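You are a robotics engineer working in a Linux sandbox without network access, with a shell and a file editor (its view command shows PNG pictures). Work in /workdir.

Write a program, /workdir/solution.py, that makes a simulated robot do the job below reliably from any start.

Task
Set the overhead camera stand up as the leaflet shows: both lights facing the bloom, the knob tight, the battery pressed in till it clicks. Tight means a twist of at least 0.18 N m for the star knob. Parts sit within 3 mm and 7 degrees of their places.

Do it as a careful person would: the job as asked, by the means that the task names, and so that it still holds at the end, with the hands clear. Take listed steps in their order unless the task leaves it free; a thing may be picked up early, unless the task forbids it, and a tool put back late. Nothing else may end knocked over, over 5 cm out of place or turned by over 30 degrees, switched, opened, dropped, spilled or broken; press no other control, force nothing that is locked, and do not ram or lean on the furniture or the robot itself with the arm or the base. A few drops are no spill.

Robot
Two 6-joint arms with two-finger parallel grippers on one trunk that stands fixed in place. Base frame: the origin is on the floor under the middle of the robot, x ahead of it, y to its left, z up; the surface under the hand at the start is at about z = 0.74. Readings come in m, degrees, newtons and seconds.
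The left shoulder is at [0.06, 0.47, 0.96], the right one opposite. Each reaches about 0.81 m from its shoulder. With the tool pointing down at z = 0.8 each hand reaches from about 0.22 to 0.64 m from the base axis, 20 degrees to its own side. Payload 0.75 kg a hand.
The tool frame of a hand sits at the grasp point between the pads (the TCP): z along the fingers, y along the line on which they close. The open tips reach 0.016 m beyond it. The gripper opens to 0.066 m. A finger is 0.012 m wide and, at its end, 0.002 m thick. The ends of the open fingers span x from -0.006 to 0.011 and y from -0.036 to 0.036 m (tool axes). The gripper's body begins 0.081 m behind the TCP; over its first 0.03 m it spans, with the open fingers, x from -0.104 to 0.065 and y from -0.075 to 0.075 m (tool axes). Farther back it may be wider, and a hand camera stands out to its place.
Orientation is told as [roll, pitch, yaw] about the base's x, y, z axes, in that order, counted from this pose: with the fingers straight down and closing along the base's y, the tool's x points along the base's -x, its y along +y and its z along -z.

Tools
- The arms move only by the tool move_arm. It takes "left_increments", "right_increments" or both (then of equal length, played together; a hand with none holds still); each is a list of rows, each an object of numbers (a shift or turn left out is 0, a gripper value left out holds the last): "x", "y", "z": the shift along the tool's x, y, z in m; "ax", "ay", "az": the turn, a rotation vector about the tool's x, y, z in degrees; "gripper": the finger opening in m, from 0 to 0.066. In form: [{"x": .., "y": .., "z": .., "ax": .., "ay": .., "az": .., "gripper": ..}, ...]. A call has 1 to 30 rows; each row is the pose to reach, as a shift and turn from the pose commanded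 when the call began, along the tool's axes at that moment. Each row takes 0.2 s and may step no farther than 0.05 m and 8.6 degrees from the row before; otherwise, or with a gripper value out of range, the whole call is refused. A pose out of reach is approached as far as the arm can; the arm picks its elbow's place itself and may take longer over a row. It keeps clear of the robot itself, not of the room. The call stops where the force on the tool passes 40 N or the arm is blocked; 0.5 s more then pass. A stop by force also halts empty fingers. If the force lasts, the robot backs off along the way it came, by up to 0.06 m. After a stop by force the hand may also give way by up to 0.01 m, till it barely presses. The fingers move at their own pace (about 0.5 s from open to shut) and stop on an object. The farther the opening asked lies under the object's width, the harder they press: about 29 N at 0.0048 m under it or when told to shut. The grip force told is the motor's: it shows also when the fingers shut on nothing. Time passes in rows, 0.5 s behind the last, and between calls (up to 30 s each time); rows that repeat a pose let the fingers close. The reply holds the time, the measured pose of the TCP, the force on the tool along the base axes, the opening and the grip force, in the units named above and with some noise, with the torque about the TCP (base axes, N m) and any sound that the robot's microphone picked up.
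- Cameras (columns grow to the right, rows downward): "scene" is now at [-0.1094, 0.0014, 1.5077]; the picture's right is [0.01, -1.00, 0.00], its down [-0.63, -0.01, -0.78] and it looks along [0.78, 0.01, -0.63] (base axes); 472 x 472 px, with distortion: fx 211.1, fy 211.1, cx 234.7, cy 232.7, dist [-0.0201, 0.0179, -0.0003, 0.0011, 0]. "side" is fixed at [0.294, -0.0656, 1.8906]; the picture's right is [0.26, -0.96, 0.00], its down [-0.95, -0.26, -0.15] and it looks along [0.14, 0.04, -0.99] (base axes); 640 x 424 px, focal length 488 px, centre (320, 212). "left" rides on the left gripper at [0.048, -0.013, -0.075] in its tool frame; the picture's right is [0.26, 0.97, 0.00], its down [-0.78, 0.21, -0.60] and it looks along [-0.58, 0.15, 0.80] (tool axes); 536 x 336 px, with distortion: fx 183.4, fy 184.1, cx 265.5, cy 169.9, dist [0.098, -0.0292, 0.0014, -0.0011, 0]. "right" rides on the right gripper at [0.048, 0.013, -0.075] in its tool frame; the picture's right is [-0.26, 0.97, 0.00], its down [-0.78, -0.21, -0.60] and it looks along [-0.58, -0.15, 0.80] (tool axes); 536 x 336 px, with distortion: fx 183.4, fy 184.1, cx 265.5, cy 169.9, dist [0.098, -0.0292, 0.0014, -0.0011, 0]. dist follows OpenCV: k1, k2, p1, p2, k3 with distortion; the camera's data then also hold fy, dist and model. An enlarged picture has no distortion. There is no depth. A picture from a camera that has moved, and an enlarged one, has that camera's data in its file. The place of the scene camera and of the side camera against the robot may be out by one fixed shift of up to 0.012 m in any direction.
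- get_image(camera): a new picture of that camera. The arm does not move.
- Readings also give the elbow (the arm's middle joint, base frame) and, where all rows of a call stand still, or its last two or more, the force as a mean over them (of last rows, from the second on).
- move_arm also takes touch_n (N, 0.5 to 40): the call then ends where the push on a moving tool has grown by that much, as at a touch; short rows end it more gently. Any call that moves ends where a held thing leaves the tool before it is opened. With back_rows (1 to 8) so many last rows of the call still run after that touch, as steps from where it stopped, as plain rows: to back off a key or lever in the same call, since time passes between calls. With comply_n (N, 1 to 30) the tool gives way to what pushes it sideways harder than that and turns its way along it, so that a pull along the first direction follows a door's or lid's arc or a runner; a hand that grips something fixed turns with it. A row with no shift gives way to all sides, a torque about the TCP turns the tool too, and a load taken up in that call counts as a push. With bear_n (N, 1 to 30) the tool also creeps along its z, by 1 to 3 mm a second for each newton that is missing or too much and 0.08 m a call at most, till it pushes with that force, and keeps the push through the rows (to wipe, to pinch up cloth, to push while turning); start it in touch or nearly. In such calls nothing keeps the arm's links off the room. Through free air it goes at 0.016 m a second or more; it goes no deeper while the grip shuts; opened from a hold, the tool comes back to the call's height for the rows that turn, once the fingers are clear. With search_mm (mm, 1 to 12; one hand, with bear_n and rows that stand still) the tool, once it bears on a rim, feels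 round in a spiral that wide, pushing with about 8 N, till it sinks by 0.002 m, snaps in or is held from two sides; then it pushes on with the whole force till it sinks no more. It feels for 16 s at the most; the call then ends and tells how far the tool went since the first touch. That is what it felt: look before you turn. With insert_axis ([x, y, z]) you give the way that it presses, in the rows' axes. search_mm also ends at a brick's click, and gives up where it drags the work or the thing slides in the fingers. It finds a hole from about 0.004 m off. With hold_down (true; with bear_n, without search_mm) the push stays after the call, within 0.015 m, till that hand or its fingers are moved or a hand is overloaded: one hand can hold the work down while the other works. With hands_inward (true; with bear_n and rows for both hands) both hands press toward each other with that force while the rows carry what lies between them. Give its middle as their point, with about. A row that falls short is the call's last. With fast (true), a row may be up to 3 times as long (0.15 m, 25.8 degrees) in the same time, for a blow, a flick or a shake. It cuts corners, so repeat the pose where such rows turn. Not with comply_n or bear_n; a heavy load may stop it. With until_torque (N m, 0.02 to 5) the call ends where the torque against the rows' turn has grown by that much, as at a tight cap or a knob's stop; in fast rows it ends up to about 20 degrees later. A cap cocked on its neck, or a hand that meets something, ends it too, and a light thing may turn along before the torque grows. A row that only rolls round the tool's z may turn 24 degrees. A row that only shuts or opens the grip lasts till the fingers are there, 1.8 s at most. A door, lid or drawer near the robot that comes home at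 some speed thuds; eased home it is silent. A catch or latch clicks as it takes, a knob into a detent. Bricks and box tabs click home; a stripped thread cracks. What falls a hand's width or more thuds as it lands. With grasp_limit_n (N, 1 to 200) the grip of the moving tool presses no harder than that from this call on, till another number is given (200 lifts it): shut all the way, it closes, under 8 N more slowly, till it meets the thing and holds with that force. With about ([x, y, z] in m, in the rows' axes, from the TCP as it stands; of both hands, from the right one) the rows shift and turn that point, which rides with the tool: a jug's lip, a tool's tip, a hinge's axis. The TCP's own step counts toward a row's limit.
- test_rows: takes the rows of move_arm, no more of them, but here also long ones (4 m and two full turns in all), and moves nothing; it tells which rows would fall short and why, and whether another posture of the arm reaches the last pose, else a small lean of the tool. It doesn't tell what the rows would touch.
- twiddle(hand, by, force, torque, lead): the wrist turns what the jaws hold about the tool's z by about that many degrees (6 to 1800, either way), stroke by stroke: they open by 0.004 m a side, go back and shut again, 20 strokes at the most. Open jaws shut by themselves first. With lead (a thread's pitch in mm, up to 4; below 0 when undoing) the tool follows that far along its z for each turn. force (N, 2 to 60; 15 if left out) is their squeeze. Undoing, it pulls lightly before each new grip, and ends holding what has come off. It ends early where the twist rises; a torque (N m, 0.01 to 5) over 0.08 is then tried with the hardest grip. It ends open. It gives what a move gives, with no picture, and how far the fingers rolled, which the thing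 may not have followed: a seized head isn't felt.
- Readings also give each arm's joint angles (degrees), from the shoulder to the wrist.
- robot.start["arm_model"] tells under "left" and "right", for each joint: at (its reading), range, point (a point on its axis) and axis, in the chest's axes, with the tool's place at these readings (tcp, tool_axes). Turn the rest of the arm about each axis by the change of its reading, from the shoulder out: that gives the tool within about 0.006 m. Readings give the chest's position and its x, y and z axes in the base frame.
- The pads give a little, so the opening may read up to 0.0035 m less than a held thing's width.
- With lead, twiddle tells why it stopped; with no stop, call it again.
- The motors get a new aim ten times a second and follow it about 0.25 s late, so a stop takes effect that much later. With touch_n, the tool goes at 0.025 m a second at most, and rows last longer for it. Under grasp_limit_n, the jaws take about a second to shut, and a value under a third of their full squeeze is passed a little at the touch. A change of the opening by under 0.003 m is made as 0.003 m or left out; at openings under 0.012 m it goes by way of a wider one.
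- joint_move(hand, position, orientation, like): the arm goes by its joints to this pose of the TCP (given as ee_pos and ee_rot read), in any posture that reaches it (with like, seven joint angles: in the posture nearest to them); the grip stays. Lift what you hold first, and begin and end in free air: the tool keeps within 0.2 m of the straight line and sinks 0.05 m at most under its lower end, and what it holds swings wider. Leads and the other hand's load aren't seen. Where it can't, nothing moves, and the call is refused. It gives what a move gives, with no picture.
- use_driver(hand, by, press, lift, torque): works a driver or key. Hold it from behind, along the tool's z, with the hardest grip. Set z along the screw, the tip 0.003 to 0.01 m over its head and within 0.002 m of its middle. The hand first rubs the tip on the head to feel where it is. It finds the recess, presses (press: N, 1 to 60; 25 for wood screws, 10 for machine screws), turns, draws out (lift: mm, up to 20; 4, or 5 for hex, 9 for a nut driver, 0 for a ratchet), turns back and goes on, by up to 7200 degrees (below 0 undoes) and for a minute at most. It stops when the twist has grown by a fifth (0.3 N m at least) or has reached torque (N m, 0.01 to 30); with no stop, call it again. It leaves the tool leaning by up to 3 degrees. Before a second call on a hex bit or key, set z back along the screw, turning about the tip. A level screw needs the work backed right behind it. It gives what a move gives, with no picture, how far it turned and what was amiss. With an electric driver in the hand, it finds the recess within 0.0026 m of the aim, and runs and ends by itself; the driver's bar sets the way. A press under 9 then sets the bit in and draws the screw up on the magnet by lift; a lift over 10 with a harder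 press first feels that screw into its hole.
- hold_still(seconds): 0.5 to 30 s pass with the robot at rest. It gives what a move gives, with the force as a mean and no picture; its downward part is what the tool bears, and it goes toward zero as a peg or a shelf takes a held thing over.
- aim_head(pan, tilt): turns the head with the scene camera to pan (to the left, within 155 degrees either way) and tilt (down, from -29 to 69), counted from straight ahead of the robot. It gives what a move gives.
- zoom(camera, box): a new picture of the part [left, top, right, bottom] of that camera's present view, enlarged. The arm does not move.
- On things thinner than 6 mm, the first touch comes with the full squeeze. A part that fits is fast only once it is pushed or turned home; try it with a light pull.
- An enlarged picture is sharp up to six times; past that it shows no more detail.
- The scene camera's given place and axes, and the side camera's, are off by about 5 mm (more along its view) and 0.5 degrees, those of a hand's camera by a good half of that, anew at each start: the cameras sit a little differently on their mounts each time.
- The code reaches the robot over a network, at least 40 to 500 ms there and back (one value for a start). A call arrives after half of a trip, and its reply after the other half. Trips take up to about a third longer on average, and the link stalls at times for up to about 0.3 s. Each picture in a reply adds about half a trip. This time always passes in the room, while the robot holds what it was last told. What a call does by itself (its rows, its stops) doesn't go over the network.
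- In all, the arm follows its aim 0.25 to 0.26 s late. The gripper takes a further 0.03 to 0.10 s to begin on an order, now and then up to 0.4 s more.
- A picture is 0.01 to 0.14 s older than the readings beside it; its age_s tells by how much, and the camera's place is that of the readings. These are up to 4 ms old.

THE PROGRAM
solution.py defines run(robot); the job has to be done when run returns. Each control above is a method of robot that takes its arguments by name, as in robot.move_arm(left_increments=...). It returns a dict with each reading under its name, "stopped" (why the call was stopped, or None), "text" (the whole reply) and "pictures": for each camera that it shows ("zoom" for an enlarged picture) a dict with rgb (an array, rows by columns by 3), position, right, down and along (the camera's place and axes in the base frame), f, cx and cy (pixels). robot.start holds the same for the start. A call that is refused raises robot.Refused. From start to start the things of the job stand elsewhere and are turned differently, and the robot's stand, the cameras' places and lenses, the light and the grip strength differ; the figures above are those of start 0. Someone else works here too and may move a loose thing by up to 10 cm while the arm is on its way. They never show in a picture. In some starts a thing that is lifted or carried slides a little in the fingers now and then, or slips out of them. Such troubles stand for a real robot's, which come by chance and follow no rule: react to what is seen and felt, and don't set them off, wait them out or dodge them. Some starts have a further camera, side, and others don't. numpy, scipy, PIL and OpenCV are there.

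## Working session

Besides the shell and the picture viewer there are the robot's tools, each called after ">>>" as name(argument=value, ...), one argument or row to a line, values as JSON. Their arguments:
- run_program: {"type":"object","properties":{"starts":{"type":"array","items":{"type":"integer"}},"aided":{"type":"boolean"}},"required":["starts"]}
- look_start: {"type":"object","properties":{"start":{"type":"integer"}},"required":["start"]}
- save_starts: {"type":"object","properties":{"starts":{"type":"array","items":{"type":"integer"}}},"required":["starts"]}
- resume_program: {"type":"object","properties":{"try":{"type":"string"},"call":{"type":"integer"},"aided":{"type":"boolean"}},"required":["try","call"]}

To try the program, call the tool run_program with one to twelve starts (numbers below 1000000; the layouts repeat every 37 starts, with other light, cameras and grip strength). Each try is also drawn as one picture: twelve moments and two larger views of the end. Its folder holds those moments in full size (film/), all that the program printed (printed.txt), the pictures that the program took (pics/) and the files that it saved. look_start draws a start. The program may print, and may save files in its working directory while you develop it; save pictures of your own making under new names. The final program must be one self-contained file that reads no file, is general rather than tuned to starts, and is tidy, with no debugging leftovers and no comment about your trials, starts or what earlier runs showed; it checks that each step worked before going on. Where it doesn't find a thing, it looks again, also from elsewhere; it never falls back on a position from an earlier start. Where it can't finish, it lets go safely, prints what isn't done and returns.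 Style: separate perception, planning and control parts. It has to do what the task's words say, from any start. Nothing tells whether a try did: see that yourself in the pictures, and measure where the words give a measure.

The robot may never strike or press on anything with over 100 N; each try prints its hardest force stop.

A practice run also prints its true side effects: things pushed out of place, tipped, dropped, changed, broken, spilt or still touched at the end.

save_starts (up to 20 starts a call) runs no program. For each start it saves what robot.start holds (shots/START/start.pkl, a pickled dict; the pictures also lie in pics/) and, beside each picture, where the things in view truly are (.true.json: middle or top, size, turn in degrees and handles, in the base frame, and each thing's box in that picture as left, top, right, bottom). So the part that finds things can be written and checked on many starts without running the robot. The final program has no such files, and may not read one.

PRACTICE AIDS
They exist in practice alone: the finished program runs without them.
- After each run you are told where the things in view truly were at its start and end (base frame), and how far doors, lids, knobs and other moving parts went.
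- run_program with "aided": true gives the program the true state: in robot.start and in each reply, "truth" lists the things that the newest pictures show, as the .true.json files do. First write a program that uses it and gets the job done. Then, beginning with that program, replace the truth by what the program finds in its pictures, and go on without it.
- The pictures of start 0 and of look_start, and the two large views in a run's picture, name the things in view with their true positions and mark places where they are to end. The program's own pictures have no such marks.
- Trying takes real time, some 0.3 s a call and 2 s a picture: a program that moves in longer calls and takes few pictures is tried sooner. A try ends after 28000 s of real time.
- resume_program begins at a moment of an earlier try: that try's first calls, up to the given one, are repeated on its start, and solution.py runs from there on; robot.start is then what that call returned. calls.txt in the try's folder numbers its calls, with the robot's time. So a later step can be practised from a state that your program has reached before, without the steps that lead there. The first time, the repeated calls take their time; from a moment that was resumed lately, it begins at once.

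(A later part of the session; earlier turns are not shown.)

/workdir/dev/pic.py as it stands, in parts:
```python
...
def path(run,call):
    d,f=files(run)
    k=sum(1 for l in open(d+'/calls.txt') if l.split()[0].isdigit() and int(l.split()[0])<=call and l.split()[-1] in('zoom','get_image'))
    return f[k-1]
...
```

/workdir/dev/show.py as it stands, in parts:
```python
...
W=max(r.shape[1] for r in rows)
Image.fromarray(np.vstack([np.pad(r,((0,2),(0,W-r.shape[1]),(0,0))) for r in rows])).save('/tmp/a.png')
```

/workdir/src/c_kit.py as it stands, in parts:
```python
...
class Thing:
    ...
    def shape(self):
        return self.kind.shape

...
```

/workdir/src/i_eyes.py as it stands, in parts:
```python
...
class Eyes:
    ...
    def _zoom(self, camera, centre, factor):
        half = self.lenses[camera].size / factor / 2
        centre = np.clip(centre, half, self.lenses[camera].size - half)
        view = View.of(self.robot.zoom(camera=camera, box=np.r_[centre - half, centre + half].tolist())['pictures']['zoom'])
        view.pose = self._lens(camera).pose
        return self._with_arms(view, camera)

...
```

>>> run_program(
  starts=[300,301,302,303,304,305,306,307],
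)

```text
start 300: the program ran to its end; ended at 1551 s after 862 calls; force stops 0; side effects: none; picture: runs/055_start300/film.png
truly, at the start (base frame, m): camera stand base middle [0.529, -0.015, 0.762], turned -86.0 degrees; turntable plinth middle [0.361, 0.267, 0.768], turned -87.0 degrees; sample bloom middle [0.357, 0.352, 0.769], turned -87.0 degrees; mini panel light middle [0.531, -0.245, 0.791], turned -84.0 degrees; mini panel light middle [0.543, -0.364, 0.791], turned -84.0 degrees; square column middle [0.539, 0.311, 0.845], turned -87.0 degrees; boom arm middle [0.451, 0.427, 0.772], turned -87.0 degrees; counterweight middle [0.426, 0.289, 0.768], turned 16.0 degrees; cube camera middle [0.41, -0.483, 0.763], turned -88.0 degrees; microphone middle [0.551, -0.494, 0.75], turned 46.0 degrees; star knob middle [0.676, 0.247, 0.753], turned 167.0 degrees; camera battery middle [0.454, -0.421, 0.765], turned 31.0 degrees; camera gear board middle [0.468, -0.312, 0.753], turned -84.0 degrees; stand parts board middle [0.457, 0.347, 0.764], turned -87.0 degrees; camera stand leaflet middle [0.772, -0.32, 0.873], turned -95.0 degrees
truly, at the end (base frame, m): camera stand base middle [0.364, -0.025, 0.762], turned -6.0 degrees; turntable plinth middle [0.359, -0.064, 0.76], turned 156.0 degrees; sample bloom middle [0.359, -0.064, 0.781], turned -4.0 degrees; mini panel light middle [0.454, -0.074, 0.799], turned 174.0 degrees; mini panel light middle [0.265, -0.055, 0.799], turned -6.0 degrees; square column middle [0.37, 0.039, 0.837], turned -6.0 degrees; boom arm middle [0.367, 0.01, 0.914], turned -7.0 degrees; counterweight middle [0.376, 0.093, 0.923], turned -3.0 degrees; cube camera middle [0.358, -0.067, 0.919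], turned -7.0 degrees; microphone middle [0.363, -0.015, 0.93], turned 77.0 degrees; star knob middle [0.37, 0.037, 0.926], turned -176.0 degrees; camera battery middle [0.358, -0.067, 0.942], turned 173.0 degrees
The stand is set up.

start 301: the program ran to its end; ended at 1702 s after 858 calls; force stops 0; side effects: none; picture: runs/055_start301/film.png
truly, at the start (base frame, m): camera stand base middle [0.444, -0.032, 0.762], turned -22.0 degrees; turntable plinth middle [0.355, 0.215, 0.768], turned -90.0 degrees; sample bloom middle [0.355, 0.3, 0.769], turned -90.0 degrees; mini panel light middle [0.377, -0.466, 0.748], turned 20.0 degrees; mini panel light middle [0.429, -0.553, 0.748], turned 40.0 degrees; square column middle [0.535, 0.25, 0.845], turned -90.0 degrees; boom arm middle [0.452, 0.37, 0.772], turned -90.0 degrees; counterweight middle [0.422, 0.27, 0.768], turned 141.0 degrees; cube camera middle [0.505, -0.482, 0.763], turned -81.0 degrees; microphone middle [0.562, -0.486, 0.75], turned 122.0 degrees; star knob middle [0.413, 0.439, 0.753], turned -9.0 degrees; camera battery middle [0.326, -0.337, 0.765], turned 158.0 degrees; camera gear board middle [0.425, -0.314, 0.753], turned -94.0 degrees; stand parts board middle [0.455, 0.29, 0.764], turned -90.0 degrees; blue linen napkin middle [0.627, -0.61, 0.76], its own corners [[0.614, -0.612, 0.741], [0.555, -0.666, 0.741], [0.644, -0.642, 0.787], [0.743, -0.587, 0.741]], 16% lying open
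truly, at the end (base frame, m): camera stand base middle [0.376, -0.018, 0.762], turned -12.0 degrees; turntable plinth middle [0.368, -0.056, 0.76], turned -39.0 degrees; sample bloom middle [0.367, -0.056, 0.781], turned 139.0 degrees; mini panel light middle [0.274, -0.037, 0.799], turned -13.0 degrees; mini panel light middle [0.461, -0.077, 0.799], turned 168.0 degrees; square column middle [0.389, 0.045, 0.837], turned -12.0 degrees; boom arm middle [0.383, 0.017, 0.914], turned -14.0 degrees; counterweight middle [0.402, 0.098, 0.923], turned 159.0 degrees; cube camera middle [0.364, -0.059, 0.919], turned -14.0 degrees; microphone middle [0.377, -0.008, 0.93], turned 65.0 degrees; star knob middle [0.389, 0.043, 0.926], turned 59.0 degrees; camera battery middle [0.364, -0.06, 0.942], turned 166.0 degrees
The stand is set up.

start 302: the program ran to its end; ended at 1597 s after 858 calls; force stops 0; side effects: none; picture: runs/055_start302/film.png
truly, at the start (base frame, m): camera stand base middle [0.554, 0.052, 0.762], turned 102.0 degrees; turntable plinth middle [0.364, 0.359, 0.768], turned -85.0 degrees; sample bloom middle [0.356, 0.444, 0.769], turned -85.0 degrees; mini panel light middle [0.609, -0.381, 0.748], turned 174.0 degrees; mini panel light middle [0.335, -0.164, 0.766], turned 110.0 degrees; square column middle [0.54, 0.41, 0.845], turned -85.0 degrees; boom arm middle [0.374, 0.573, 0.768], turned 119.0 degrees; counterweight middle [0.632, 0.344, 0.757], turned -91.0 degrees; cube camera middle [0.306, -0.29, 0.763], turned 16.0 degrees; microphone middle [0.43, -0.376, 0.75], turned 82.0 degrees; star knob middle [0.493, 0.344, 0.771], turned 64.0 degrees; camera battery middle [0.304, -0.356, 0.747], turned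 125.0 degrees; camera gear board middle [0.467, -0.225, 0.753], turned -88.0 degrees
truly, at the end (base frame, m): camera stand base middle [0.356, -0.01, 0.762], turned -5.0 degrees; turntable plinth middle [0.352, -0.049, 0.76], turned 102.0 degrees; sample bloom middle [0.352, -0.049, 0.781], turned -29.0 degrees; mini panel light middle [0.258, -0.041, 0.799], turned -5.0 degrees; mini panel light middle [0.447, -0.058, 0.799], turned 174.0 degrees; square column middle [0.362, 0.054, 0.837], turned -95.0 degrees; boom arm middle [0.359, 0.025, 0.914], turned -6.0 degrees; counterweight middle [0.368, 0.108, 0.923], turned -119.0 degrees; cube camera middle [0.352, -0.052, 0.919], turned -6.0 degrees; microphone middle [0.356, 0.0, 0.93], turned 75.0 degrees; star knob middle [0.362, 0.052, 0.926], turned 123.0 degrees; camera battery middle [0.352, -0.053, 0.942], turned -6.0 degrees
The stand is set up.

start 303: the program ran to its end; ended at 1465 s after 810 calls; force stops 0; side effects: none; picture: runs/055_start303/film.png
truly, at the start (base frame, m): camera stand base middle [0.452, 0.024, 0.762], turned -83.0 degrees; turntable plinth middle [0.363, 0.284, 0.768], turned -85.0 degrees; sample bloom middle [0.356, 0.369, 0.769], turned -85.0 degrees; mini panel light middle [0.379, -0.451, 0.748], turned -5.0 degrees; mini panel light middle [0.503, -0.456, 0.748], turned -35.0 degrees; square column middle [0.54, 0.333, 0.845], turned -85.0 degrees; boom arm middle [0.425, 0.479, 0.772], turned -67.0 degrees; counterweight middle [0.617, 0.306, 0.759], turned -56.0 degrees; cube camera middle [0.437, -0.224, 0.767], turned -79.0 degrees; microphone middle [0.319, -0.373, 0.75], turned 2.0 degrees; star knob middle [0.59, 0.393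, 0.771], turned -75.0 degrees; camera battery middle [0.496, -0.36, 0.765], turned 109.0 degrees; camera gear board middle [0.511, -0.265, 0.753], turned -79.0 degrees; stand parts board middle [0.457, 0.367, 0.764], turned -85.0 degrees
truly, at the end (base frame, m): camera stand base middle [0.389, 0.008, 0.762], turned -20.0 degrees; turntable plinth middle [0.374, -0.029, 0.76], turned 165.0 degrees; sample bloom middle [0.375, -0.029, 0.781], turned -33.0 degrees; mini panel light middle [0.285, 0.003, 0.799], turned -21.0 degrees; mini panel light middle [0.464, -0.063, 0.799], turned 160.0 degrees; square column middle [0.411, 0.068, 0.837], turned -110.0 degrees; boom arm middle [0.401, 0.041, 0.914], turned -21.0 degrees; counterweight middle [0.43, 0.119, 0.923], turned -165.0 degrees; cube camera middle [0.374, -0.032, 0.919], turned -21.0 degrees; microphone middle [0.392, 0.017, 0.93], turned 92.0 degrees; star knob middle [0.41, 0.066, 0.926], turned -9.0 degrees; camera battery middle [0.374, -0.032, 0.942], turned 160.0 degrees
The stand is set up.

start 304: the program ran to its end; ended at 1713 s after 1042 calls; force stops 0; side effects: none; picture: runs/055_start304/film.png
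truly, at the start (base frame, m): camera stand base middle [0.526, -0.049, 0.762], turned 174.0 degrees; turntable plinth middle [0.371, 0.171, 0.768], turned -78.0 degrees; sample bloom middle [0.354, 0.254, 0.769], turned -78.0 degrees; mini panel light middle [0.447, -0.608, 0.748], turned 84.0 degrees; mini panel light middle [0.494, -0.64, 0.758], turned 8.0 degrees; square column middle [0.541, 0.241, 0.845], turned -78.0 degrees; boom arm middle [0.436, 0.342, 0.772], turned -78.0 degrees; counterweight middle [0.46, 0.218, 0.768], turned -25.0 degrees; cube camera middle [0.31, -0.373, 0.765], turned -157.0 degrees; microphone middle [0.502, -0.536, 0.75], turned -109.0 degrees; star knob middle [0.454, 0.281, 0.771], turned 127.0 degrees; camera battery middle [0.372, -0.477, 0.765], turned 14.0 degrees; camera gear board middle [0.455, -0.4, 0.753], turned -90.0 degrees; stand parts board middle [0.454, 0.264, 0.764], turned -78.0 degrees
truly, at the end (base frame, m): camera stand base middle [0.364, -0.008, 0.762], turned -9.0 degrees; turntable plinth middle [0.359, -0.047, 0.76], turned -126.0 degrees; sample bloom middle [0.358, -0.047, 0.781], turned -55.0 degrees; mini panel light middle [0.452, -0.062, 0.799], turned 171.0 degrees; mini panel light middle [0.264, -0.032, 0.799], turned -9.0 degrees; square column middle [0.375, 0.055, 0.837], turned 171.0 degrees; boom arm middle [0.37, 0.027, 0.914], turned -9.0 degrees; counterweight middle [0.383, 0.109, 0.923], turned -38.0 degrees; cube camera middle [0.357, -0.049, 0.919], turned -9.0 degrees; microphone middle [0.366, 0.002, 0.93], turned 106.0 degrees; star knob middle [0.374, 0.054, 0.926], turned -178.0 degrees; camera battery middle [0.357, -0.049, 0.942], turned 171.0 degrees
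Setback: the base is not where it was.
The stand is set up.

start 305: the program ran to its end; ended at 2002 s after 945 calls; force stops 0; side effects: none; picture: runs/055_start305/film.png
truly, at the start (base frame, m): camera stand base middle [0.409, 0.078, 0.762], turned 176.0 degrees; turntable plinth middle [0.311, 0.321, 0.768], turned -88.0 degrees; sample bloom middle [0.307, 0.406, 0.769], turned -88.0 degrees; mini panel light middle [0.505, -0.169, 0.791], turned -88.0 degrees; mini panel light middle [0.44, -0.415, 0.748], turned 143.0 degrees; square column middle [0.489, 0.363, 0.845], turned -88.0 degrees; boom arm middle [0.402, 0.48, 0.772], turned -88.0 degrees; counterweight middle [0.441, 0.295, 0.768], turned -40.0 degrees; cube camera middle [0.334, -0.414, 0.763], turned 174.0 degrees; microphone middle [0.389, -0.124, 0.769], turned -89.0 degrees; star knob middle [0.409, 0.541, 0.753], turned 109.0 degrees; camera battery middle [0.494, -0.333, 0.765], turned 39.0 degrees; stand parts board middle [0.407, 0.4, 0.764], turned -88.0 degrees; camera gear board middle [0.437, -0.232, 0.753], turned -88.0 degrees; camera stand leaflet middle [0.747, -0.195, 0.873], turned -98.0 degrees
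truly, at the end (base frame, m): camera stand base middle [0.365, 0.035, 0.762], turned -32.0 degrees; turntable plinth middle [0.344, 0.002, 0.76], turned -34.0 degrees; sample bloom middle [0.343, 0.003, 0.781], turned -34.0 degrees; mini panel light middle [0.424, -0.049, 0.799], turned 148.0 degrees; mini panel light middle [0.264, 0.052, 0.799], turned -32.0 degrees; square column middle [0.399, 0.089, 0.837], turned -122.0 degrees; boom arm middle [0.384, 0.065, 0.914], turned -33.0 degrees; counterweight middle [0.429, 0.135, 0.923], turned -56.0 degrees; cube camera middle [0.342, 0.0, 0.919], turned 148.0 degrees; microphone middle [0.37, 0.044, 0.93], turned 88.0 degrees; star knob middle [0.398, 0.088, 0.926], turned 115.0 degrees; camera battery middle [0.342, -0.001, 0.942], turned 148.0 degrees; stand parts board middle [0.407, 0.4, 0.764], turned -88.0 degrees
The stand is set up.

start 306: the program ran to its end; ended at 1707 s after 960 calls; force stops 0; side effects: none; picture: runs/055_start306/film.png
truly, at the start (base frame, m): camera stand base middle [0.527, -0.025, 0.762], turned -17.0 degrees; turntable plinth middle [0.358, 0.274, 0.768], turned -87.0 degrees; sample bloom middle [0.354, 0.359, 0.769], turned -87.0 degrees; mini panel light middle [0.432, -0.241, 0.766], turned -68.0 degrees; mini panel light middle [0.559, -0.466, 0.748], turned 27.0 degrees; square column middle [0.536, 0.318, 0.845], turned -87.0 degrees; boom arm middle [0.383, 0.496, 0.762], turned -87.0 degrees; counterweight middle [0.611, 0.328, 0.759], turned -5.0 degrees; cube camera middle [0.297, -0.32, 0.758], turned -38.0 degrees; microphone middle [0.504, -0.473, 0.754], turned -82.0 degrees; star knob middle [0.411, 0.349, 0.771], turned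 67.0 degrees; camera battery middle [0.356, -0.421, 0.765], turned 146.0 degrees; camera gear board middle [0.474, -0.311, 0.753], turned -85.0 degrees; stand parts board middle [0.454, 0.354, 0.764], turned -87.0 degrees
truly, at the end (base frame, m): camera stand base middle [0.378, -0.007, 0.762], turned -6.0 degrees; turntable plinth middle [0.374, -0.047, 0.76], turned 176.0 degrees; sample bloom middle [0.374, -0.047, 0.781], turned 2.0 degrees; mini panel light middle [0.28, -0.038, 0.799], turned -6.0 degrees; mini panel light middle [0.469, -0.057, 0.799], turned 174.0 degrees; square column middle [0.385, 0.056, 0.837], turned -6.0 degrees; boom arm middle [0.382, 0.027, 0.914], turned -6.0 degrees; counterweight middle [0.391, 0.111, 0.923], turned -54.0 degrees; cube camera middle [0.374, -0.049, 0.919], turned 174.0 degrees; microphone middle [0.379, 0.002, 0.93], turned 33.0 degrees; star knob middle [0.385, 0.054, 0.926], turned 125.0 degrees; camera battery middle [0.374, -0.05, 0.942], turned 174.0 degrees
Setback: the base is not where it was.
The stand is set up.

start 307: the program ran to its end; ended at 1488 s after 801 calls; force stops 0; side effects: none; picture: runs/055_start307/film.png
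truly, at the start (base frame, m): camera stand base middle [0.461, 0.03, 0.762], turned -60.0 degrees; turntable plinth middle [0.305, 0.265, 0.768], turned -90.0 degrees; sample bloom middle [0.305, 0.35, 0.769], turned -90.0 degrees; mini panel light middle [0.494, -0.225, 0.791], turned -91.0 degrees; mini panel light middle [0.275, -0.101, 0.748], turned 164.0 degrees; square column middle [0.485, 0.3, 0.845], turned -90.0 degrees; boom arm middle [0.402, 0.42, 0.772], turned -90.0 degrees; counterweight middle [0.384, 0.489, 0.75], turned 15.0 degrees; cube camera middle [0.291, -0.427, 0.764], turned -118.0 degrees; microphone middle [0.531, -0.426, 0.77], turned -128.0 degrees; star knob middle [0.491, 0.236, 0.771], turned -94.0 degrees; camera battery middle [0.308, -0.228, 0.765], turned -108.0 degrees; camera gear board middle [0.423, -0.284, 0.753], turned -91.0 degrees; stand parts board middle [0.405, 0.34, 0.764], turned -90.0 degrees
truly, at the end (base frame, m): camera stand base middle [0.352, -0.014, 0.762], turned -7.0 degrees; turntable plinth middle [0.347, -0.053, 0.76], turned 17.0 degrees; sample bloom middle [0.346, -0.053, 0.781], turned -11.0 degrees; mini panel light middle [0.441, -0.066, 0.799], turned 173.0 degrees; mini panel light middle [0.253, -0.042, 0.799], turned -7.0 degrees; square column middle [0.36, 0.049, 0.837], turned -97.0 degrees; boom arm middle [0.356, 0.021, 0.914], turned -8.0 degrees; counterweight middle [0.368, 0.104, 0.923], turned -101.0 degrees; cube camera middle [0.345, -0.056, 0.919], turned -8.0 degrees; microphone middle [0.352, -0.004, 0.93], turned 27.0 degrees; star knob middle [0.36, 0.048, 0.926], turned -57.0 degrees; camera battery middle [0.345, -0.056, 0.942], turned 172.0 degrees
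The stand is set up.
```

View /workdir/runs/055_start305/film.png

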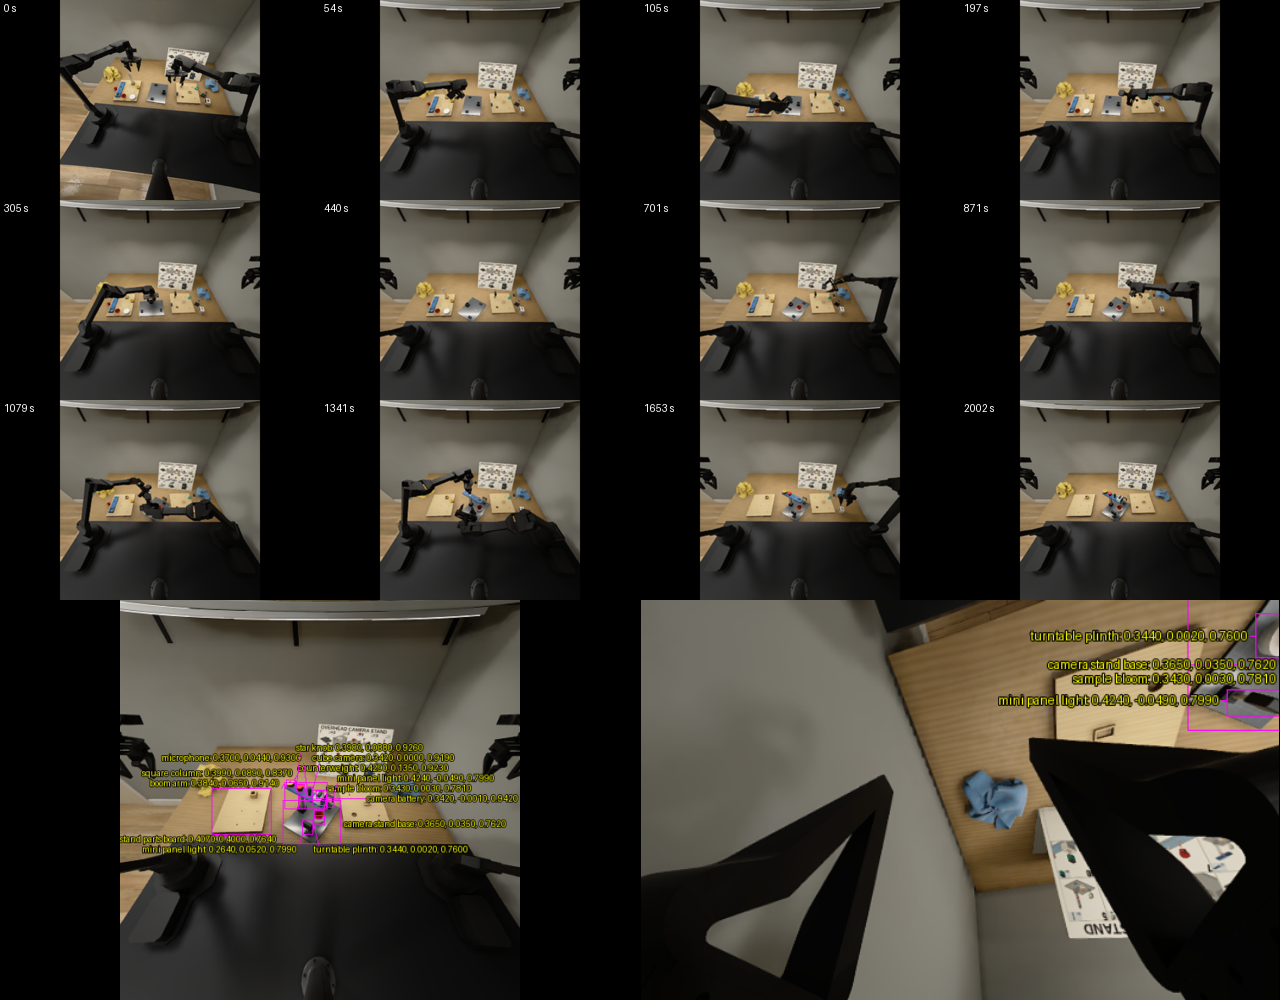

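```bash
cd /workdir; ls runs/055_start305 runs/055_start305/film; ls runs/055_start305/pics | tail -12; cat runs/055_start305/printed.txt; du -sh runs; df -h /workdir | tail -1
```

```text
runs/055_start305:
calls.txt
film
film.png
pics
printed.txt
solution.py

runs/055_start305/film:
00_0s.png
01_54s.png
02_105s.png
03_197s.png
04_305s.png
05_440s.png
06_701s.png
07_871s.png
08_1079s.png
09_1341s.png
10_1653s.png
11_2002s.png
990_zoom.json
990_zoom.png
991_zoom.json
991_zoom.png
992_zoom.json
992_zoom.png
997_zoom.json
997_zoom.png
998_zoom.json
998_zoom.png
999_zoom.json
999_zoom.png
The stand is set up.
23G	runs
/dev/vda        252G   24G   58G  30% /
```

```bash
cd /workdir; cat > dev/ends.py <<'EOF'
import sys,glob,os,json,cv2,numpy as np
rows=[]
for run in sys.argv[1:]:
  for d in sorted(glob.glob(f'/workdir/runs/{int(run):03d}_start*')):
    fs=sorted(glob.glob(d+'/pics/*_zoom.png'),key=lambda f:int(os.path.basename(f).split('_')[0]))
    sc=[f for f in fs[-14:] if cv2.imread(f).shape[0]==cv2.imread(f).shape[1]]
    ims=[cv2.resize(cv2.imread(f),(400,400)) for f in (sc[-5],sc[-1])]
    im=np.hstack(ims); im=(255*(im/255.)**0.7).astype('u1'); cv2.putText(im,d.split('_')[-1],(4,18),0,0.6,(0,255,255),2); rows.append(im)
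if len(rows)%2: rows.append(0*rows[0])
cv2.imwrite('/tmp/a.png',np.vstack([np.hstack(rows[i:i+2]) for i in range(0,len(rows),2)]))
EOF
python3 dev/ends.py 55; for d in runs/055_start*; do ls $d/pics | sort -n | tail -3 | tr '\n' ' '; echo; done
```

```text
917_zoom.png 918_zoom.json 918_zoom.png 
915_zoom.png 916_zoom.json 916_zoom.png 
916_zoom.png 917_zoom.json 917_zoom.png 
866_zoom.png 867_zoom.json 867_zoom.png 
1097_zoom.png 1099_zoom.json 1099_zoom.png 
1006_zoom.png 1007_zoom.json 1007_zoom.png 
1017_zoom.png 1019_zoom.json 1019_zoom.png 
857_zoom.png 858_zoom.json 858_zoom.png 
```

View /tmp/a.png

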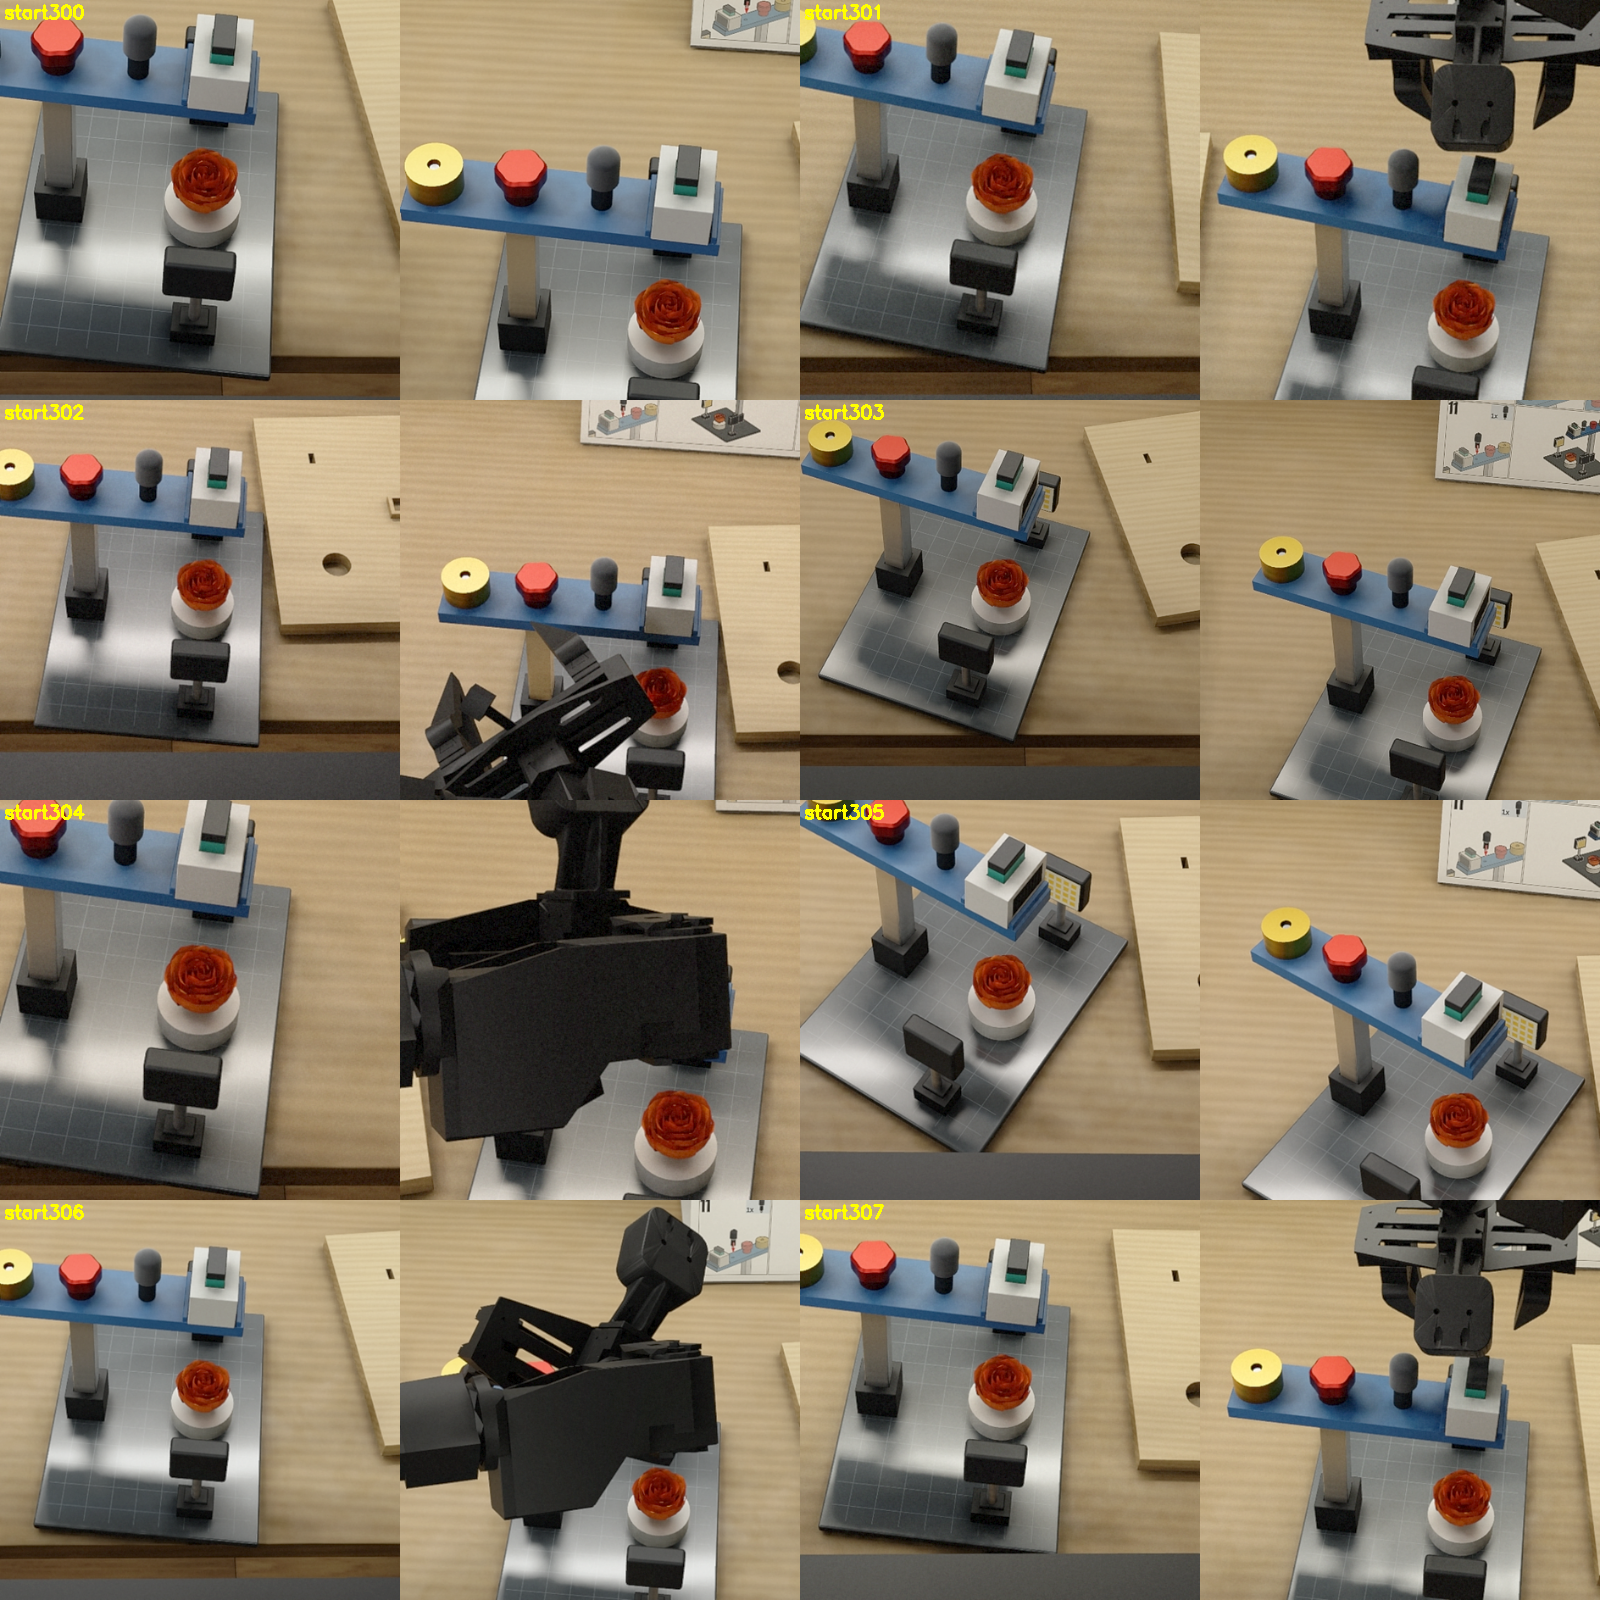

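>>> run_program(
  starts=[308,309,310,311,312,313,314,315],
)

```text
start 308: the program ran to its end; ended at 1814 s after 961 calls; force stops 0; side effects: none; picture: runs/056_start308/film.png
truly, at the start (base frame, m): camera stand base middle [0.476, -0.019, 0.762], turned 100.0 degrees; turntable plinth middle [0.358, 0.239, 0.768], turned -81.0 degrees; sample bloom middle [0.345, 0.323, 0.769], turned -81.0 degrees; mini panel light middle [0.529, -0.564, 0.748], turned -56.0 degrees; mini panel light middle [0.559, -0.548, 0.757], turned 76.0 degrees; square column middle [0.53, 0.301, 0.845], turned -81.0 degrees; boom arm middle [0.388, 0.458, 0.768], turned -99.0 degrees; counterweight middle [0.418, 0.292, 0.768], turned 87.0 degrees; cube camera middle [0.313, -0.493, 0.763], turned 85.0 degrees; microphone middle [0.413, -0.5, 0.75], turned 142.0 degrees; star knob middle [0.559, 0.242, 0.771], turned 148.0 degrees; camera battery middle [0.346, -0.277, 0.765], turned -153.0 degrees; camera gear board middle [0.455, -0.35, 0.753], turned -90.0 degrees; blue linen napkin middle [0.63, -0.612, 0.759], its own corners [[0.612, -0.613, 0.741], [0.556, -0.669, 0.741], [0.652, -0.642, 0.786], [0.743, -0.587, 0.741]], 15% lying open; camera stand leaflet middle [0.782, -0.314, 0.873], turned -100.0 degrees; stand parts board middle [0.445, 0.328, 0.764], turned -81.0 degrees
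truly, at the end (base frame, m): camera stand base middle [0.362, -0.014, 0.762], turned -6.0 degrees; turntable plinth middle [0.357, -0.053, 0.76], turned -39.0 degrees; sample bloom middle [0.357, -0.053, 0.781], turned 2.0 degrees; mini panel light middle [0.452, -0.064, 0.799], turned 174.0 degrees; mini panel light middle [0.263, -0.043, 0.799], turned -6.0 degrees; square column middle [0.369, 0.05, 0.837], turned -96.0 degrees; boom arm middle [0.366, 0.021, 0.914], turned -7.0 degrees; counterweight middle [0.375, 0.104, 0.923], turned 61.0 degrees; cube camera middle [0.356, -0.056, 0.919], turned -7.0 degrees; microphone middle [0.362, -0.004, 0.93], turned 80.0 degrees; star knob middle [0.369, 0.048, 0.926], turned -174.0 degrees; camera battery middle [0.356, -0.056, 0.942], turned 173.0 degrees
Setback: the base is not where it was.
The stand is set up.

start 309: the program ran to its end; ended at 2345 s after 1033 calls; force stops 0; side effects: none; picture: runs/056_start309/film.png
truly, at the start (base frame, m): camera stand base middle [0.523, -0.087, 0.762], turned 108.0 degrees; turntable plinth middle [0.401, 0.236, 0.768], turned -84.0 degrees; sample bloom middle [0.392, 0.32, 0.769], turned -84.0 degrees; mini panel light middle [0.575, -0.34, 0.791], turned -90.0 degrees; mini panel light middle [0.579, -0.57, 0.748], turned 5.0 degrees; square column middle [0.576, 0.288, 0.845], turned -84.0 degrees; boom arm middle [0.441, 0.454, 0.768], turned -65.0 degrees; counterweight middle [0.471, 0.29, 0.768], turned 133.0 degrees; cube camera middle [0.475, -0.567, 0.763], turned -6.0 degrees; microphone middle [0.355, -0.473, 0.75], turned -179.0 degrees; star knob middle [0.685, 0.382, 0.753], turned 168.0 degrees; camera battery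 middle [0.479, -0.504, 0.765], turned -51.0 degrees; camera gear board middle [0.505, -0.4, 0.753], turned -90.0 degrees; stand parts board middle [0.493, 0.32, 0.764], turned -84.0 degrees
truly, at the end (base frame, m): camera stand base middle [0.385, -0.011, 0.761], turned -1.0 degrees; turntable plinth middle [0.385, -0.051, 0.759], turned -173.0 degrees; sample bloom middle [0.384, -0.051, 0.78], turned -44.0 degrees; mini panel light middle [0.479, -0.052, 0.799], turned 179.0 degrees; mini panel light middle [0.289, -0.049, 0.797], turned -1.0 degrees; square column middle [0.385, 0.053, 0.836], turned -91.0 degrees; boom arm middle [0.383, 0.024, 0.912], turned -2.0 degrees; counterweight middle [0.385, 0.108, 0.922], turned 112.0 degrees; cube camera middle [0.38, -0.054, 0.918], turned -2.0 degrees; microphone middle [0.382, -0.001, 0.929], turned 66.0 degrees; star knob middle [0.383, 0.051, 0.924], turned 62.0 degrees; camera battery middle [0.379, -0.055, 0.945], turned 178.0 degrees
Setback: the fingers did not close on the knob as they should.
Setback: the fingers did not close on the knob as they should.
Setback: the left arm stopped in row 6 (left hand): the held thing left the tool; the commanded pose is now the measured one.
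Setback: the counterweight is not where it was.
The stand is set up.

start 310: the program ran to its end; ended at 1629 s after 821 calls; force stops 0; side effects: none; picture: runs/056_start310/film.png
truly, at the start (base frame, m): camera stand base middle [0.517, -0.066, 0.762], turned 8.0 degrees; turntable plinth middle [0.403, 0.235, 0.768], turned -86.0 degrees; sample bloom middle [0.397, 0.32, 0.769], turned -86.0 degrees; mini panel light middle [0.622, -0.329, 0.791], turned -90.0 degrees; mini panel light middle [0.614, -0.561, 0.748], turned 122.0 degrees; square column middle [0.58, 0.284, 0.845], turned -86.0 degrees; boom arm middle [0.421, 0.44, 0.77], turned -76.0 degrees; counterweight middle [0.666, 0.288, 0.757], turned -82.0 degrees; cube camera middle [0.502, -0.544, 0.763], turned 143.0 degrees; microphone middle [0.412, -0.515, 0.75], turned -151.0 degrees; star knob middle [0.552, 0.217, 0.771], turned -25.0 degrees; camera battery middle [0.582, -0.446, 0.765], turned 25.0 degrees; camera gear board middle [0.552, -0.388, 0.753], turned -90.0 degrees; stand parts board middle [0.497, 0.318, 0.764], turned -86.0 degrees
truly, at the end (base frame, m): camera stand base middle [0.394, -0.004, 0.761], turned -4.0 degrees; turntable plinth middle [0.391, -0.044, 0.759], turned -40.0 degrees; sample bloom middle [0.391, -0.044, 0.78], turned 175.0 degrees; mini panel light middle [0.485, -0.052, 0.799], turned 176.0 degrees; mini panel light middle [0.296, -0.037, 0.797], turned -4.0 degrees; square column middle [0.398, 0.059, 0.836], turned -4.0 degrees; boom arm middle [0.395, 0.031, 0.913], turned -5.0 degrees; counterweight middle [0.402, 0.114, 0.922], turned -27.0 degrees; cube camera middle [0.387, -0.046, 0.918], turned 174.0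 degrees; microphone middle [0.392, 0.006, 0.929], turned 57.0 degrees; star knob middle [0.397, 0.058, 0.925], turned 66.0 degrees; camera battery middle [0.387, -0.047, 0.94], turned 174.0 degrees
The stand is set up.

start 311: the program ran to its end; ended at 1686 s after 872 calls; force stops 0; side effects: none; picture: runs/056_start311/film.png
truly, at the start (base frame, m): camera stand base middle [0.443, 0.092, 0.762], turned 155.0 degrees; turntable plinth middle [0.305, 0.315, 0.768], turned -90.0 degrees; sample bloom middle [0.305, 0.4, 0.769], turned -90.0 degrees; mini panel light middle [0.488, -0.143, 0.791], turned -84.0 degrees; mini panel light middle [0.466, -0.388, 0.748], turned 0.0 degrees; square column middle [0.485, 0.35, 0.845], turned -90.0 degrees; boom arm middle [0.402, 0.47, 0.772], turned -90.0 degrees; counterweight middle [0.38, 0.315, 0.768], turned -90.0 degrees; cube camera middle [0.317, -0.396, 0.763], turned -139.0 degrees; microphone middle [0.47, -0.347, 0.751], turned -64.0 degrees; star knob middle [0.535, 0.284, 0.771], turned -110.0 degrees; camera battery middle [0.348, -0.136, 0.765], turned -116.0 degrees; camera gear board middle [0.424, -0.21, 0.753], turned -84.0 degrees; stand parts board middle [0.405, 0.39, 0.764], turned -90.0 degrees
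truly, at the end (base frame, m): camera stand base middle [0.366, 0.034, 0.762], turned -33.0 degrees; turntable plinth middle [0.344, 0.001, 0.76], turned 156.0 degrees; sample bloom middle [0.344, 0.001, 0.781], turned -58.0 degrees; mini panel light middle [0.424, -0.051, 0.799], turned 147.0 degrees; mini panel light middle [0.265, 0.052, 0.799], turned -33.0 degrees; square column middle [0.401, 0.088, 0.837], turned -123.0 degrees; boom arm middle [0.385, 0.064, 0.914], turned -34.0 degrees; counterweight middle [0.431, 0.133, 0.923], turned -117.0 degrees; cube camera middle [0.341, 0.0, 0.919], turned 146.0 degrees; microphone middle [0.371, 0.043, 0.93], turned 155.0 degrees; star knob middle [0.4, 0.087, 0.926], turned -24.0 degrees; camera battery middle [0.341, 0.0, 0.942], turned -34.0 degrees
The stand is set up.

start 312: the program ran to its end; ended at 1529 s after 844 calls; force stops 0; side effects: none; picture: runs/056_start312/film.png
truly, at the start (base frame, m): camera stand base middle [0.55, 0.086, 0.762], turned -92.0 degrees; turntable plinth middle [0.348, 0.377, 0.768], turned -96.0 degrees; sample bloom middle [0.358, 0.462, 0.769], turned -96.0 degrees; mini panel light middle [0.551, -0.184, 0.791], turned -93.0 degrees; mini panel light middle [0.481, -0.403, 0.748], turned -93.0 degrees; square column middle [0.531, 0.392, 0.845], turned -96.0 degrees; boom arm middle [0.463, 0.52, 0.772], turned -96.0 degrees; counterweight middle [0.423, 0.369, 0.768], turned -96.0 degrees; cube camera middle [0.306, -0.228, 0.763], turned 6.0 degrees; microphone middle [0.383, -0.412, 0.75], turned 38.0 degrees; star knob middle [0.506, 0.33, 0.771], turned 32.0 degrees; camera battery middle [0.38, -0.304, 0.765], turned 12.0 degrees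; camera gear board middle [0.478, -0.24, 0.753], turned -93.0 degrees; stand parts board middle [0.456, 0.441, 0.764], turned -96.0 degrees; camera stand leaflet middle [0.8, -0.22, 0.873], turned -90.0 degrees
truly, at the end (base frame, m): camera stand base middle [0.372, 0.002, 0.762], turned -6.0 degrees; turntable plinth middle [0.367, -0.037, 0.76], turned -22.0 degrees; sample bloom middle [0.368, -0.037, 0.781], turned 89.0 degrees; mini panel light middle [0.462, -0.048, 0.799], turned 174.0 degrees; mini panel light middle [0.273, -0.027, 0.799], turned -7.0 degrees; square column middle [0.379, 0.065, 0.837], turned -96.0 degrees; boom arm middle [0.376, 0.037, 0.914], turned -7.0 degrees; counterweight middle [0.385, 0.12, 0.923], turned -128.0 degrees; cube camera middle [0.367, -0.041, 0.919], turned -7.0 degrees; microphone middle [0.372, 0.012, 0.93], turned -175.0 degrees; star knob middle [0.379, 0.064, 0.926], turned 64.0 degrees; camera battery middle [0.367, -0.041, 0.942], turned 173.0 degrees
The stand is set up.

start 313: the program ran to its end; ended at 1634 s after 932 calls; force stops 0; side effects: none; picture: runs/056_start313/film.png
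truly, at the start (base frame, m): camera stand base middle [0.567, -0.044, 0.762], turned -167.0 degrees; turntable plinth middle [0.408, 0.222, 0.768], turned -85.0 degrees; sample bloom middle [0.401, 0.307, 0.769], turned -85.0 degrees; mini panel light middle [0.613, -0.248, 0.791], turned -87.0 degrees; mini panel light middle [0.376, -0.425, 0.748], turned 85.0 degrees; square column middle [0.585, 0.272, 0.845], turned -85.0 degrees; boom arm middle [0.426, 0.453, 0.767], turned 141.0 degrees; counterweight middle [0.525, 0.199, 0.768], turned 84.0 degrees; cube camera middle [0.481, -0.509, 0.763], turned -11.0 degrees; microphone middle [0.614, -0.496, 0.75], turned -61.0 degrees; star knob middle [0.498, 0.327, 0.771], turned -47.0 degrees; camera battery middle [0.52, -0.259, 0.765], turned 99.0 degrees; camera gear board middle [0.546, -0.312, 0.753], turned -87.0 degrees; stand parts board middle [0.501, 0.305, 0.764], turned -85.0 degrees
truly, at the end (base frame, m): camera stand base middle [0.378, -0.004, 0.761], turned -1.0 degrees; turntable plinth middle [0.378, -0.044, 0.759], turned -153.0 degrees; sample bloom middle [0.377, -0.044, 0.78], turned -63.0 degrees; mini panel light middle [0.472, -0.045, 0.799], turned 179.0 degrees; mini panel light middle [0.282, -0.042, 0.797], turned -2.0 degrees; square column middle [0.378, 0.06, 0.836], turned -91.0 degrees; boom arm middle [0.377, 0.031, 0.912], turned -1.0 degrees; counterweight middle [0.378, 0.115, 0.922], turned 7.0 degrees; cube camera middle [0.374, -0.046, 0.918], turned -2.0 degrees; microphone middle [0.376, 0.007, 0.929], turned 65.0 degrees; star knob middle [0.377, 0.059, 0.924], turned 8.0 degrees; camera battery middle [0.374, -0.046, 0.94], turned 178.0 degrees
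Setback: the base is not where it was.
Setback: the left arm stopped in row 6 (left hand): the held thing left the tool; the commanded pose is now the measured one.
The stand is set up.

start 314: the program ran to its end; ended at 1751 s after 913 calls; force stops 0; side effects: none; picture: runs/056_start314/film.png
truly, at the start (base frame, m): camera stand base middle [0.442, 0.006, 0.762], turned -102.0 degrees; turntable plinth middle [0.303, 0.228, 0.768], turned -88.0 degrees; sample bloom middle [0.3, 0.313, 0.769], turned -88.0 degrees; mini panel light middle [0.484, -0.452, 0.748], turned -151.0 degrees; mini panel light middle [0.217, -0.208, 0.787], turned -134.0 degrees; square column middle [0.482, 0.269, 0.845], turned -88.0 degrees; boom arm middle [0.395, 0.386, 0.772], turned -88.0 degrees; counterweight middle [0.378, 0.231, 0.768], turned -88.0 degrees; cube camera middle [0.37, -0.277, 0.767], turned -80.0 degrees; microphone middle [0.381, -0.402, 0.777], turned -80.0 degrees; star knob middle [0.403, 0.291, 0.771], turned -72.0 degrees; camera battery middle [0.333, -0.5, 0.747], turned -85.0 degrees; camera gear board middle [0.443, -0.321, 0.753], turned -80.0 degrees; stand parts board middle [0.4, 0.307, 0.764], turned -88.0 degrees
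truly, at the end (base frame, m): camera stand base middle [0.355, -0.021, 0.762], turned -13.0 degrees; turntable plinth middle [0.346, -0.059, 0.76], turned 167.0 degrees; sample bloom middle [0.346, -0.059, 0.781], turned 112.0 degrees; mini panel light middle [0.438, -0.082, 0.799], turned 166.0 degrees; mini panel light middle [0.253, -0.038, 0.799], turned -13.0 degrees; square column middle [0.37, 0.041, 0.837], turned -13.0 degrees; boom arm middle [0.363, 0.014, 0.914], turned -14.0 degrees; counterweight middle [0.382, 0.095, 0.923], turned -90.0 degrees; cube camera middle [0.344, -0.062, 0.919], turned -14.0 degrees; microphone middle [0.357, -0.011, 0.93], turned -131.0 degrees; star knob middle [0.369, 0.04, 0.926], turned -2.0 degrees; camera battery middle [0.344, -0.062, 0.942], turned 166.0 degrees
The stand is set up.

start 315: the program ran to its end; ended at 1692 s after 807 calls; force stops 0; side effects: none; picture: runs/056_start315/film.png
truly, at the start (base frame, m): camera stand base middle [0.471, 0.102, 0.762], turned 18.0 degrees; turntable plinth middle [0.355, 0.315, 0.768], turned -90.0 degrees; sample bloom middle [0.355, 0.4, 0.769], turned -90.0 degrees; mini panel light middle [0.548, -0.147, 0.791], turned -89.0 degrees; mini panel light middle [0.48, -0.4, 0.748], turned -48.0 degrees; square column middle [0.535, 0.35, 0.845], turned -90.0 degrees; boom arm middle [0.452, 0.47, 0.772], turned -90.0 degrees; counterweight middle [0.478, 0.535, 0.75], turned -81.0 degrees; cube camera middle [0.306, -0.164, 0.763], turned 84.0 degrees; microphone middle [0.365, -0.42, 0.75], turned -165.0 degrees; star knob middle [0.413, 0.537, 0.753], turned 57.0 degrees; camera battery middle [0.388, -0.231, 0.765], turned 45.0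 degrees; camera gear board middle [0.479, -0.208, 0.753], turned -89.0 degrees; stand parts board middle [0.455, 0.39, 0.764], turned -90.0 degrees; camera stand leaflet middle [0.742, -0.213, 0.873], turned -92.0 degrees
truly, at the end (base frame, m): camera stand base middle [0.359, -0.016, 0.762], turned -6.0 degrees; turntable plinth middle [0.354, -0.055, 0.76], turned -1.0 degrees; sample bloom middle [0.354, -0.055, 0.781], turned -29.0 degrees; mini panel light middle [0.449, -0.066, 0.799], turned 174.0 degrees; mini panel light middle [0.26, -0.046, 0.799], turned -6.0 degrees; square column middle [0.365, 0.047, 0.837], turned -6.0 degrees; boom arm middle [0.362, 0.019, 0.914], turned -7.0 degrees; counterweight middle [0.372, 0.102, 0.923], turned 151.0 degrees; cube camera middle [0.352, -0.058, 0.919], turned 173.0 degrees; microphone middle [0.358, -0.006, 0.93], turned 60.0 degrees; star knob middle [0.365, 0.046, 0.926], turned 64.0 degrees; camera battery middle [0.352, -0.058, 0.942], turned 173.0 degrees
Setback: the knob is not where it was.
The stand is set up.
```

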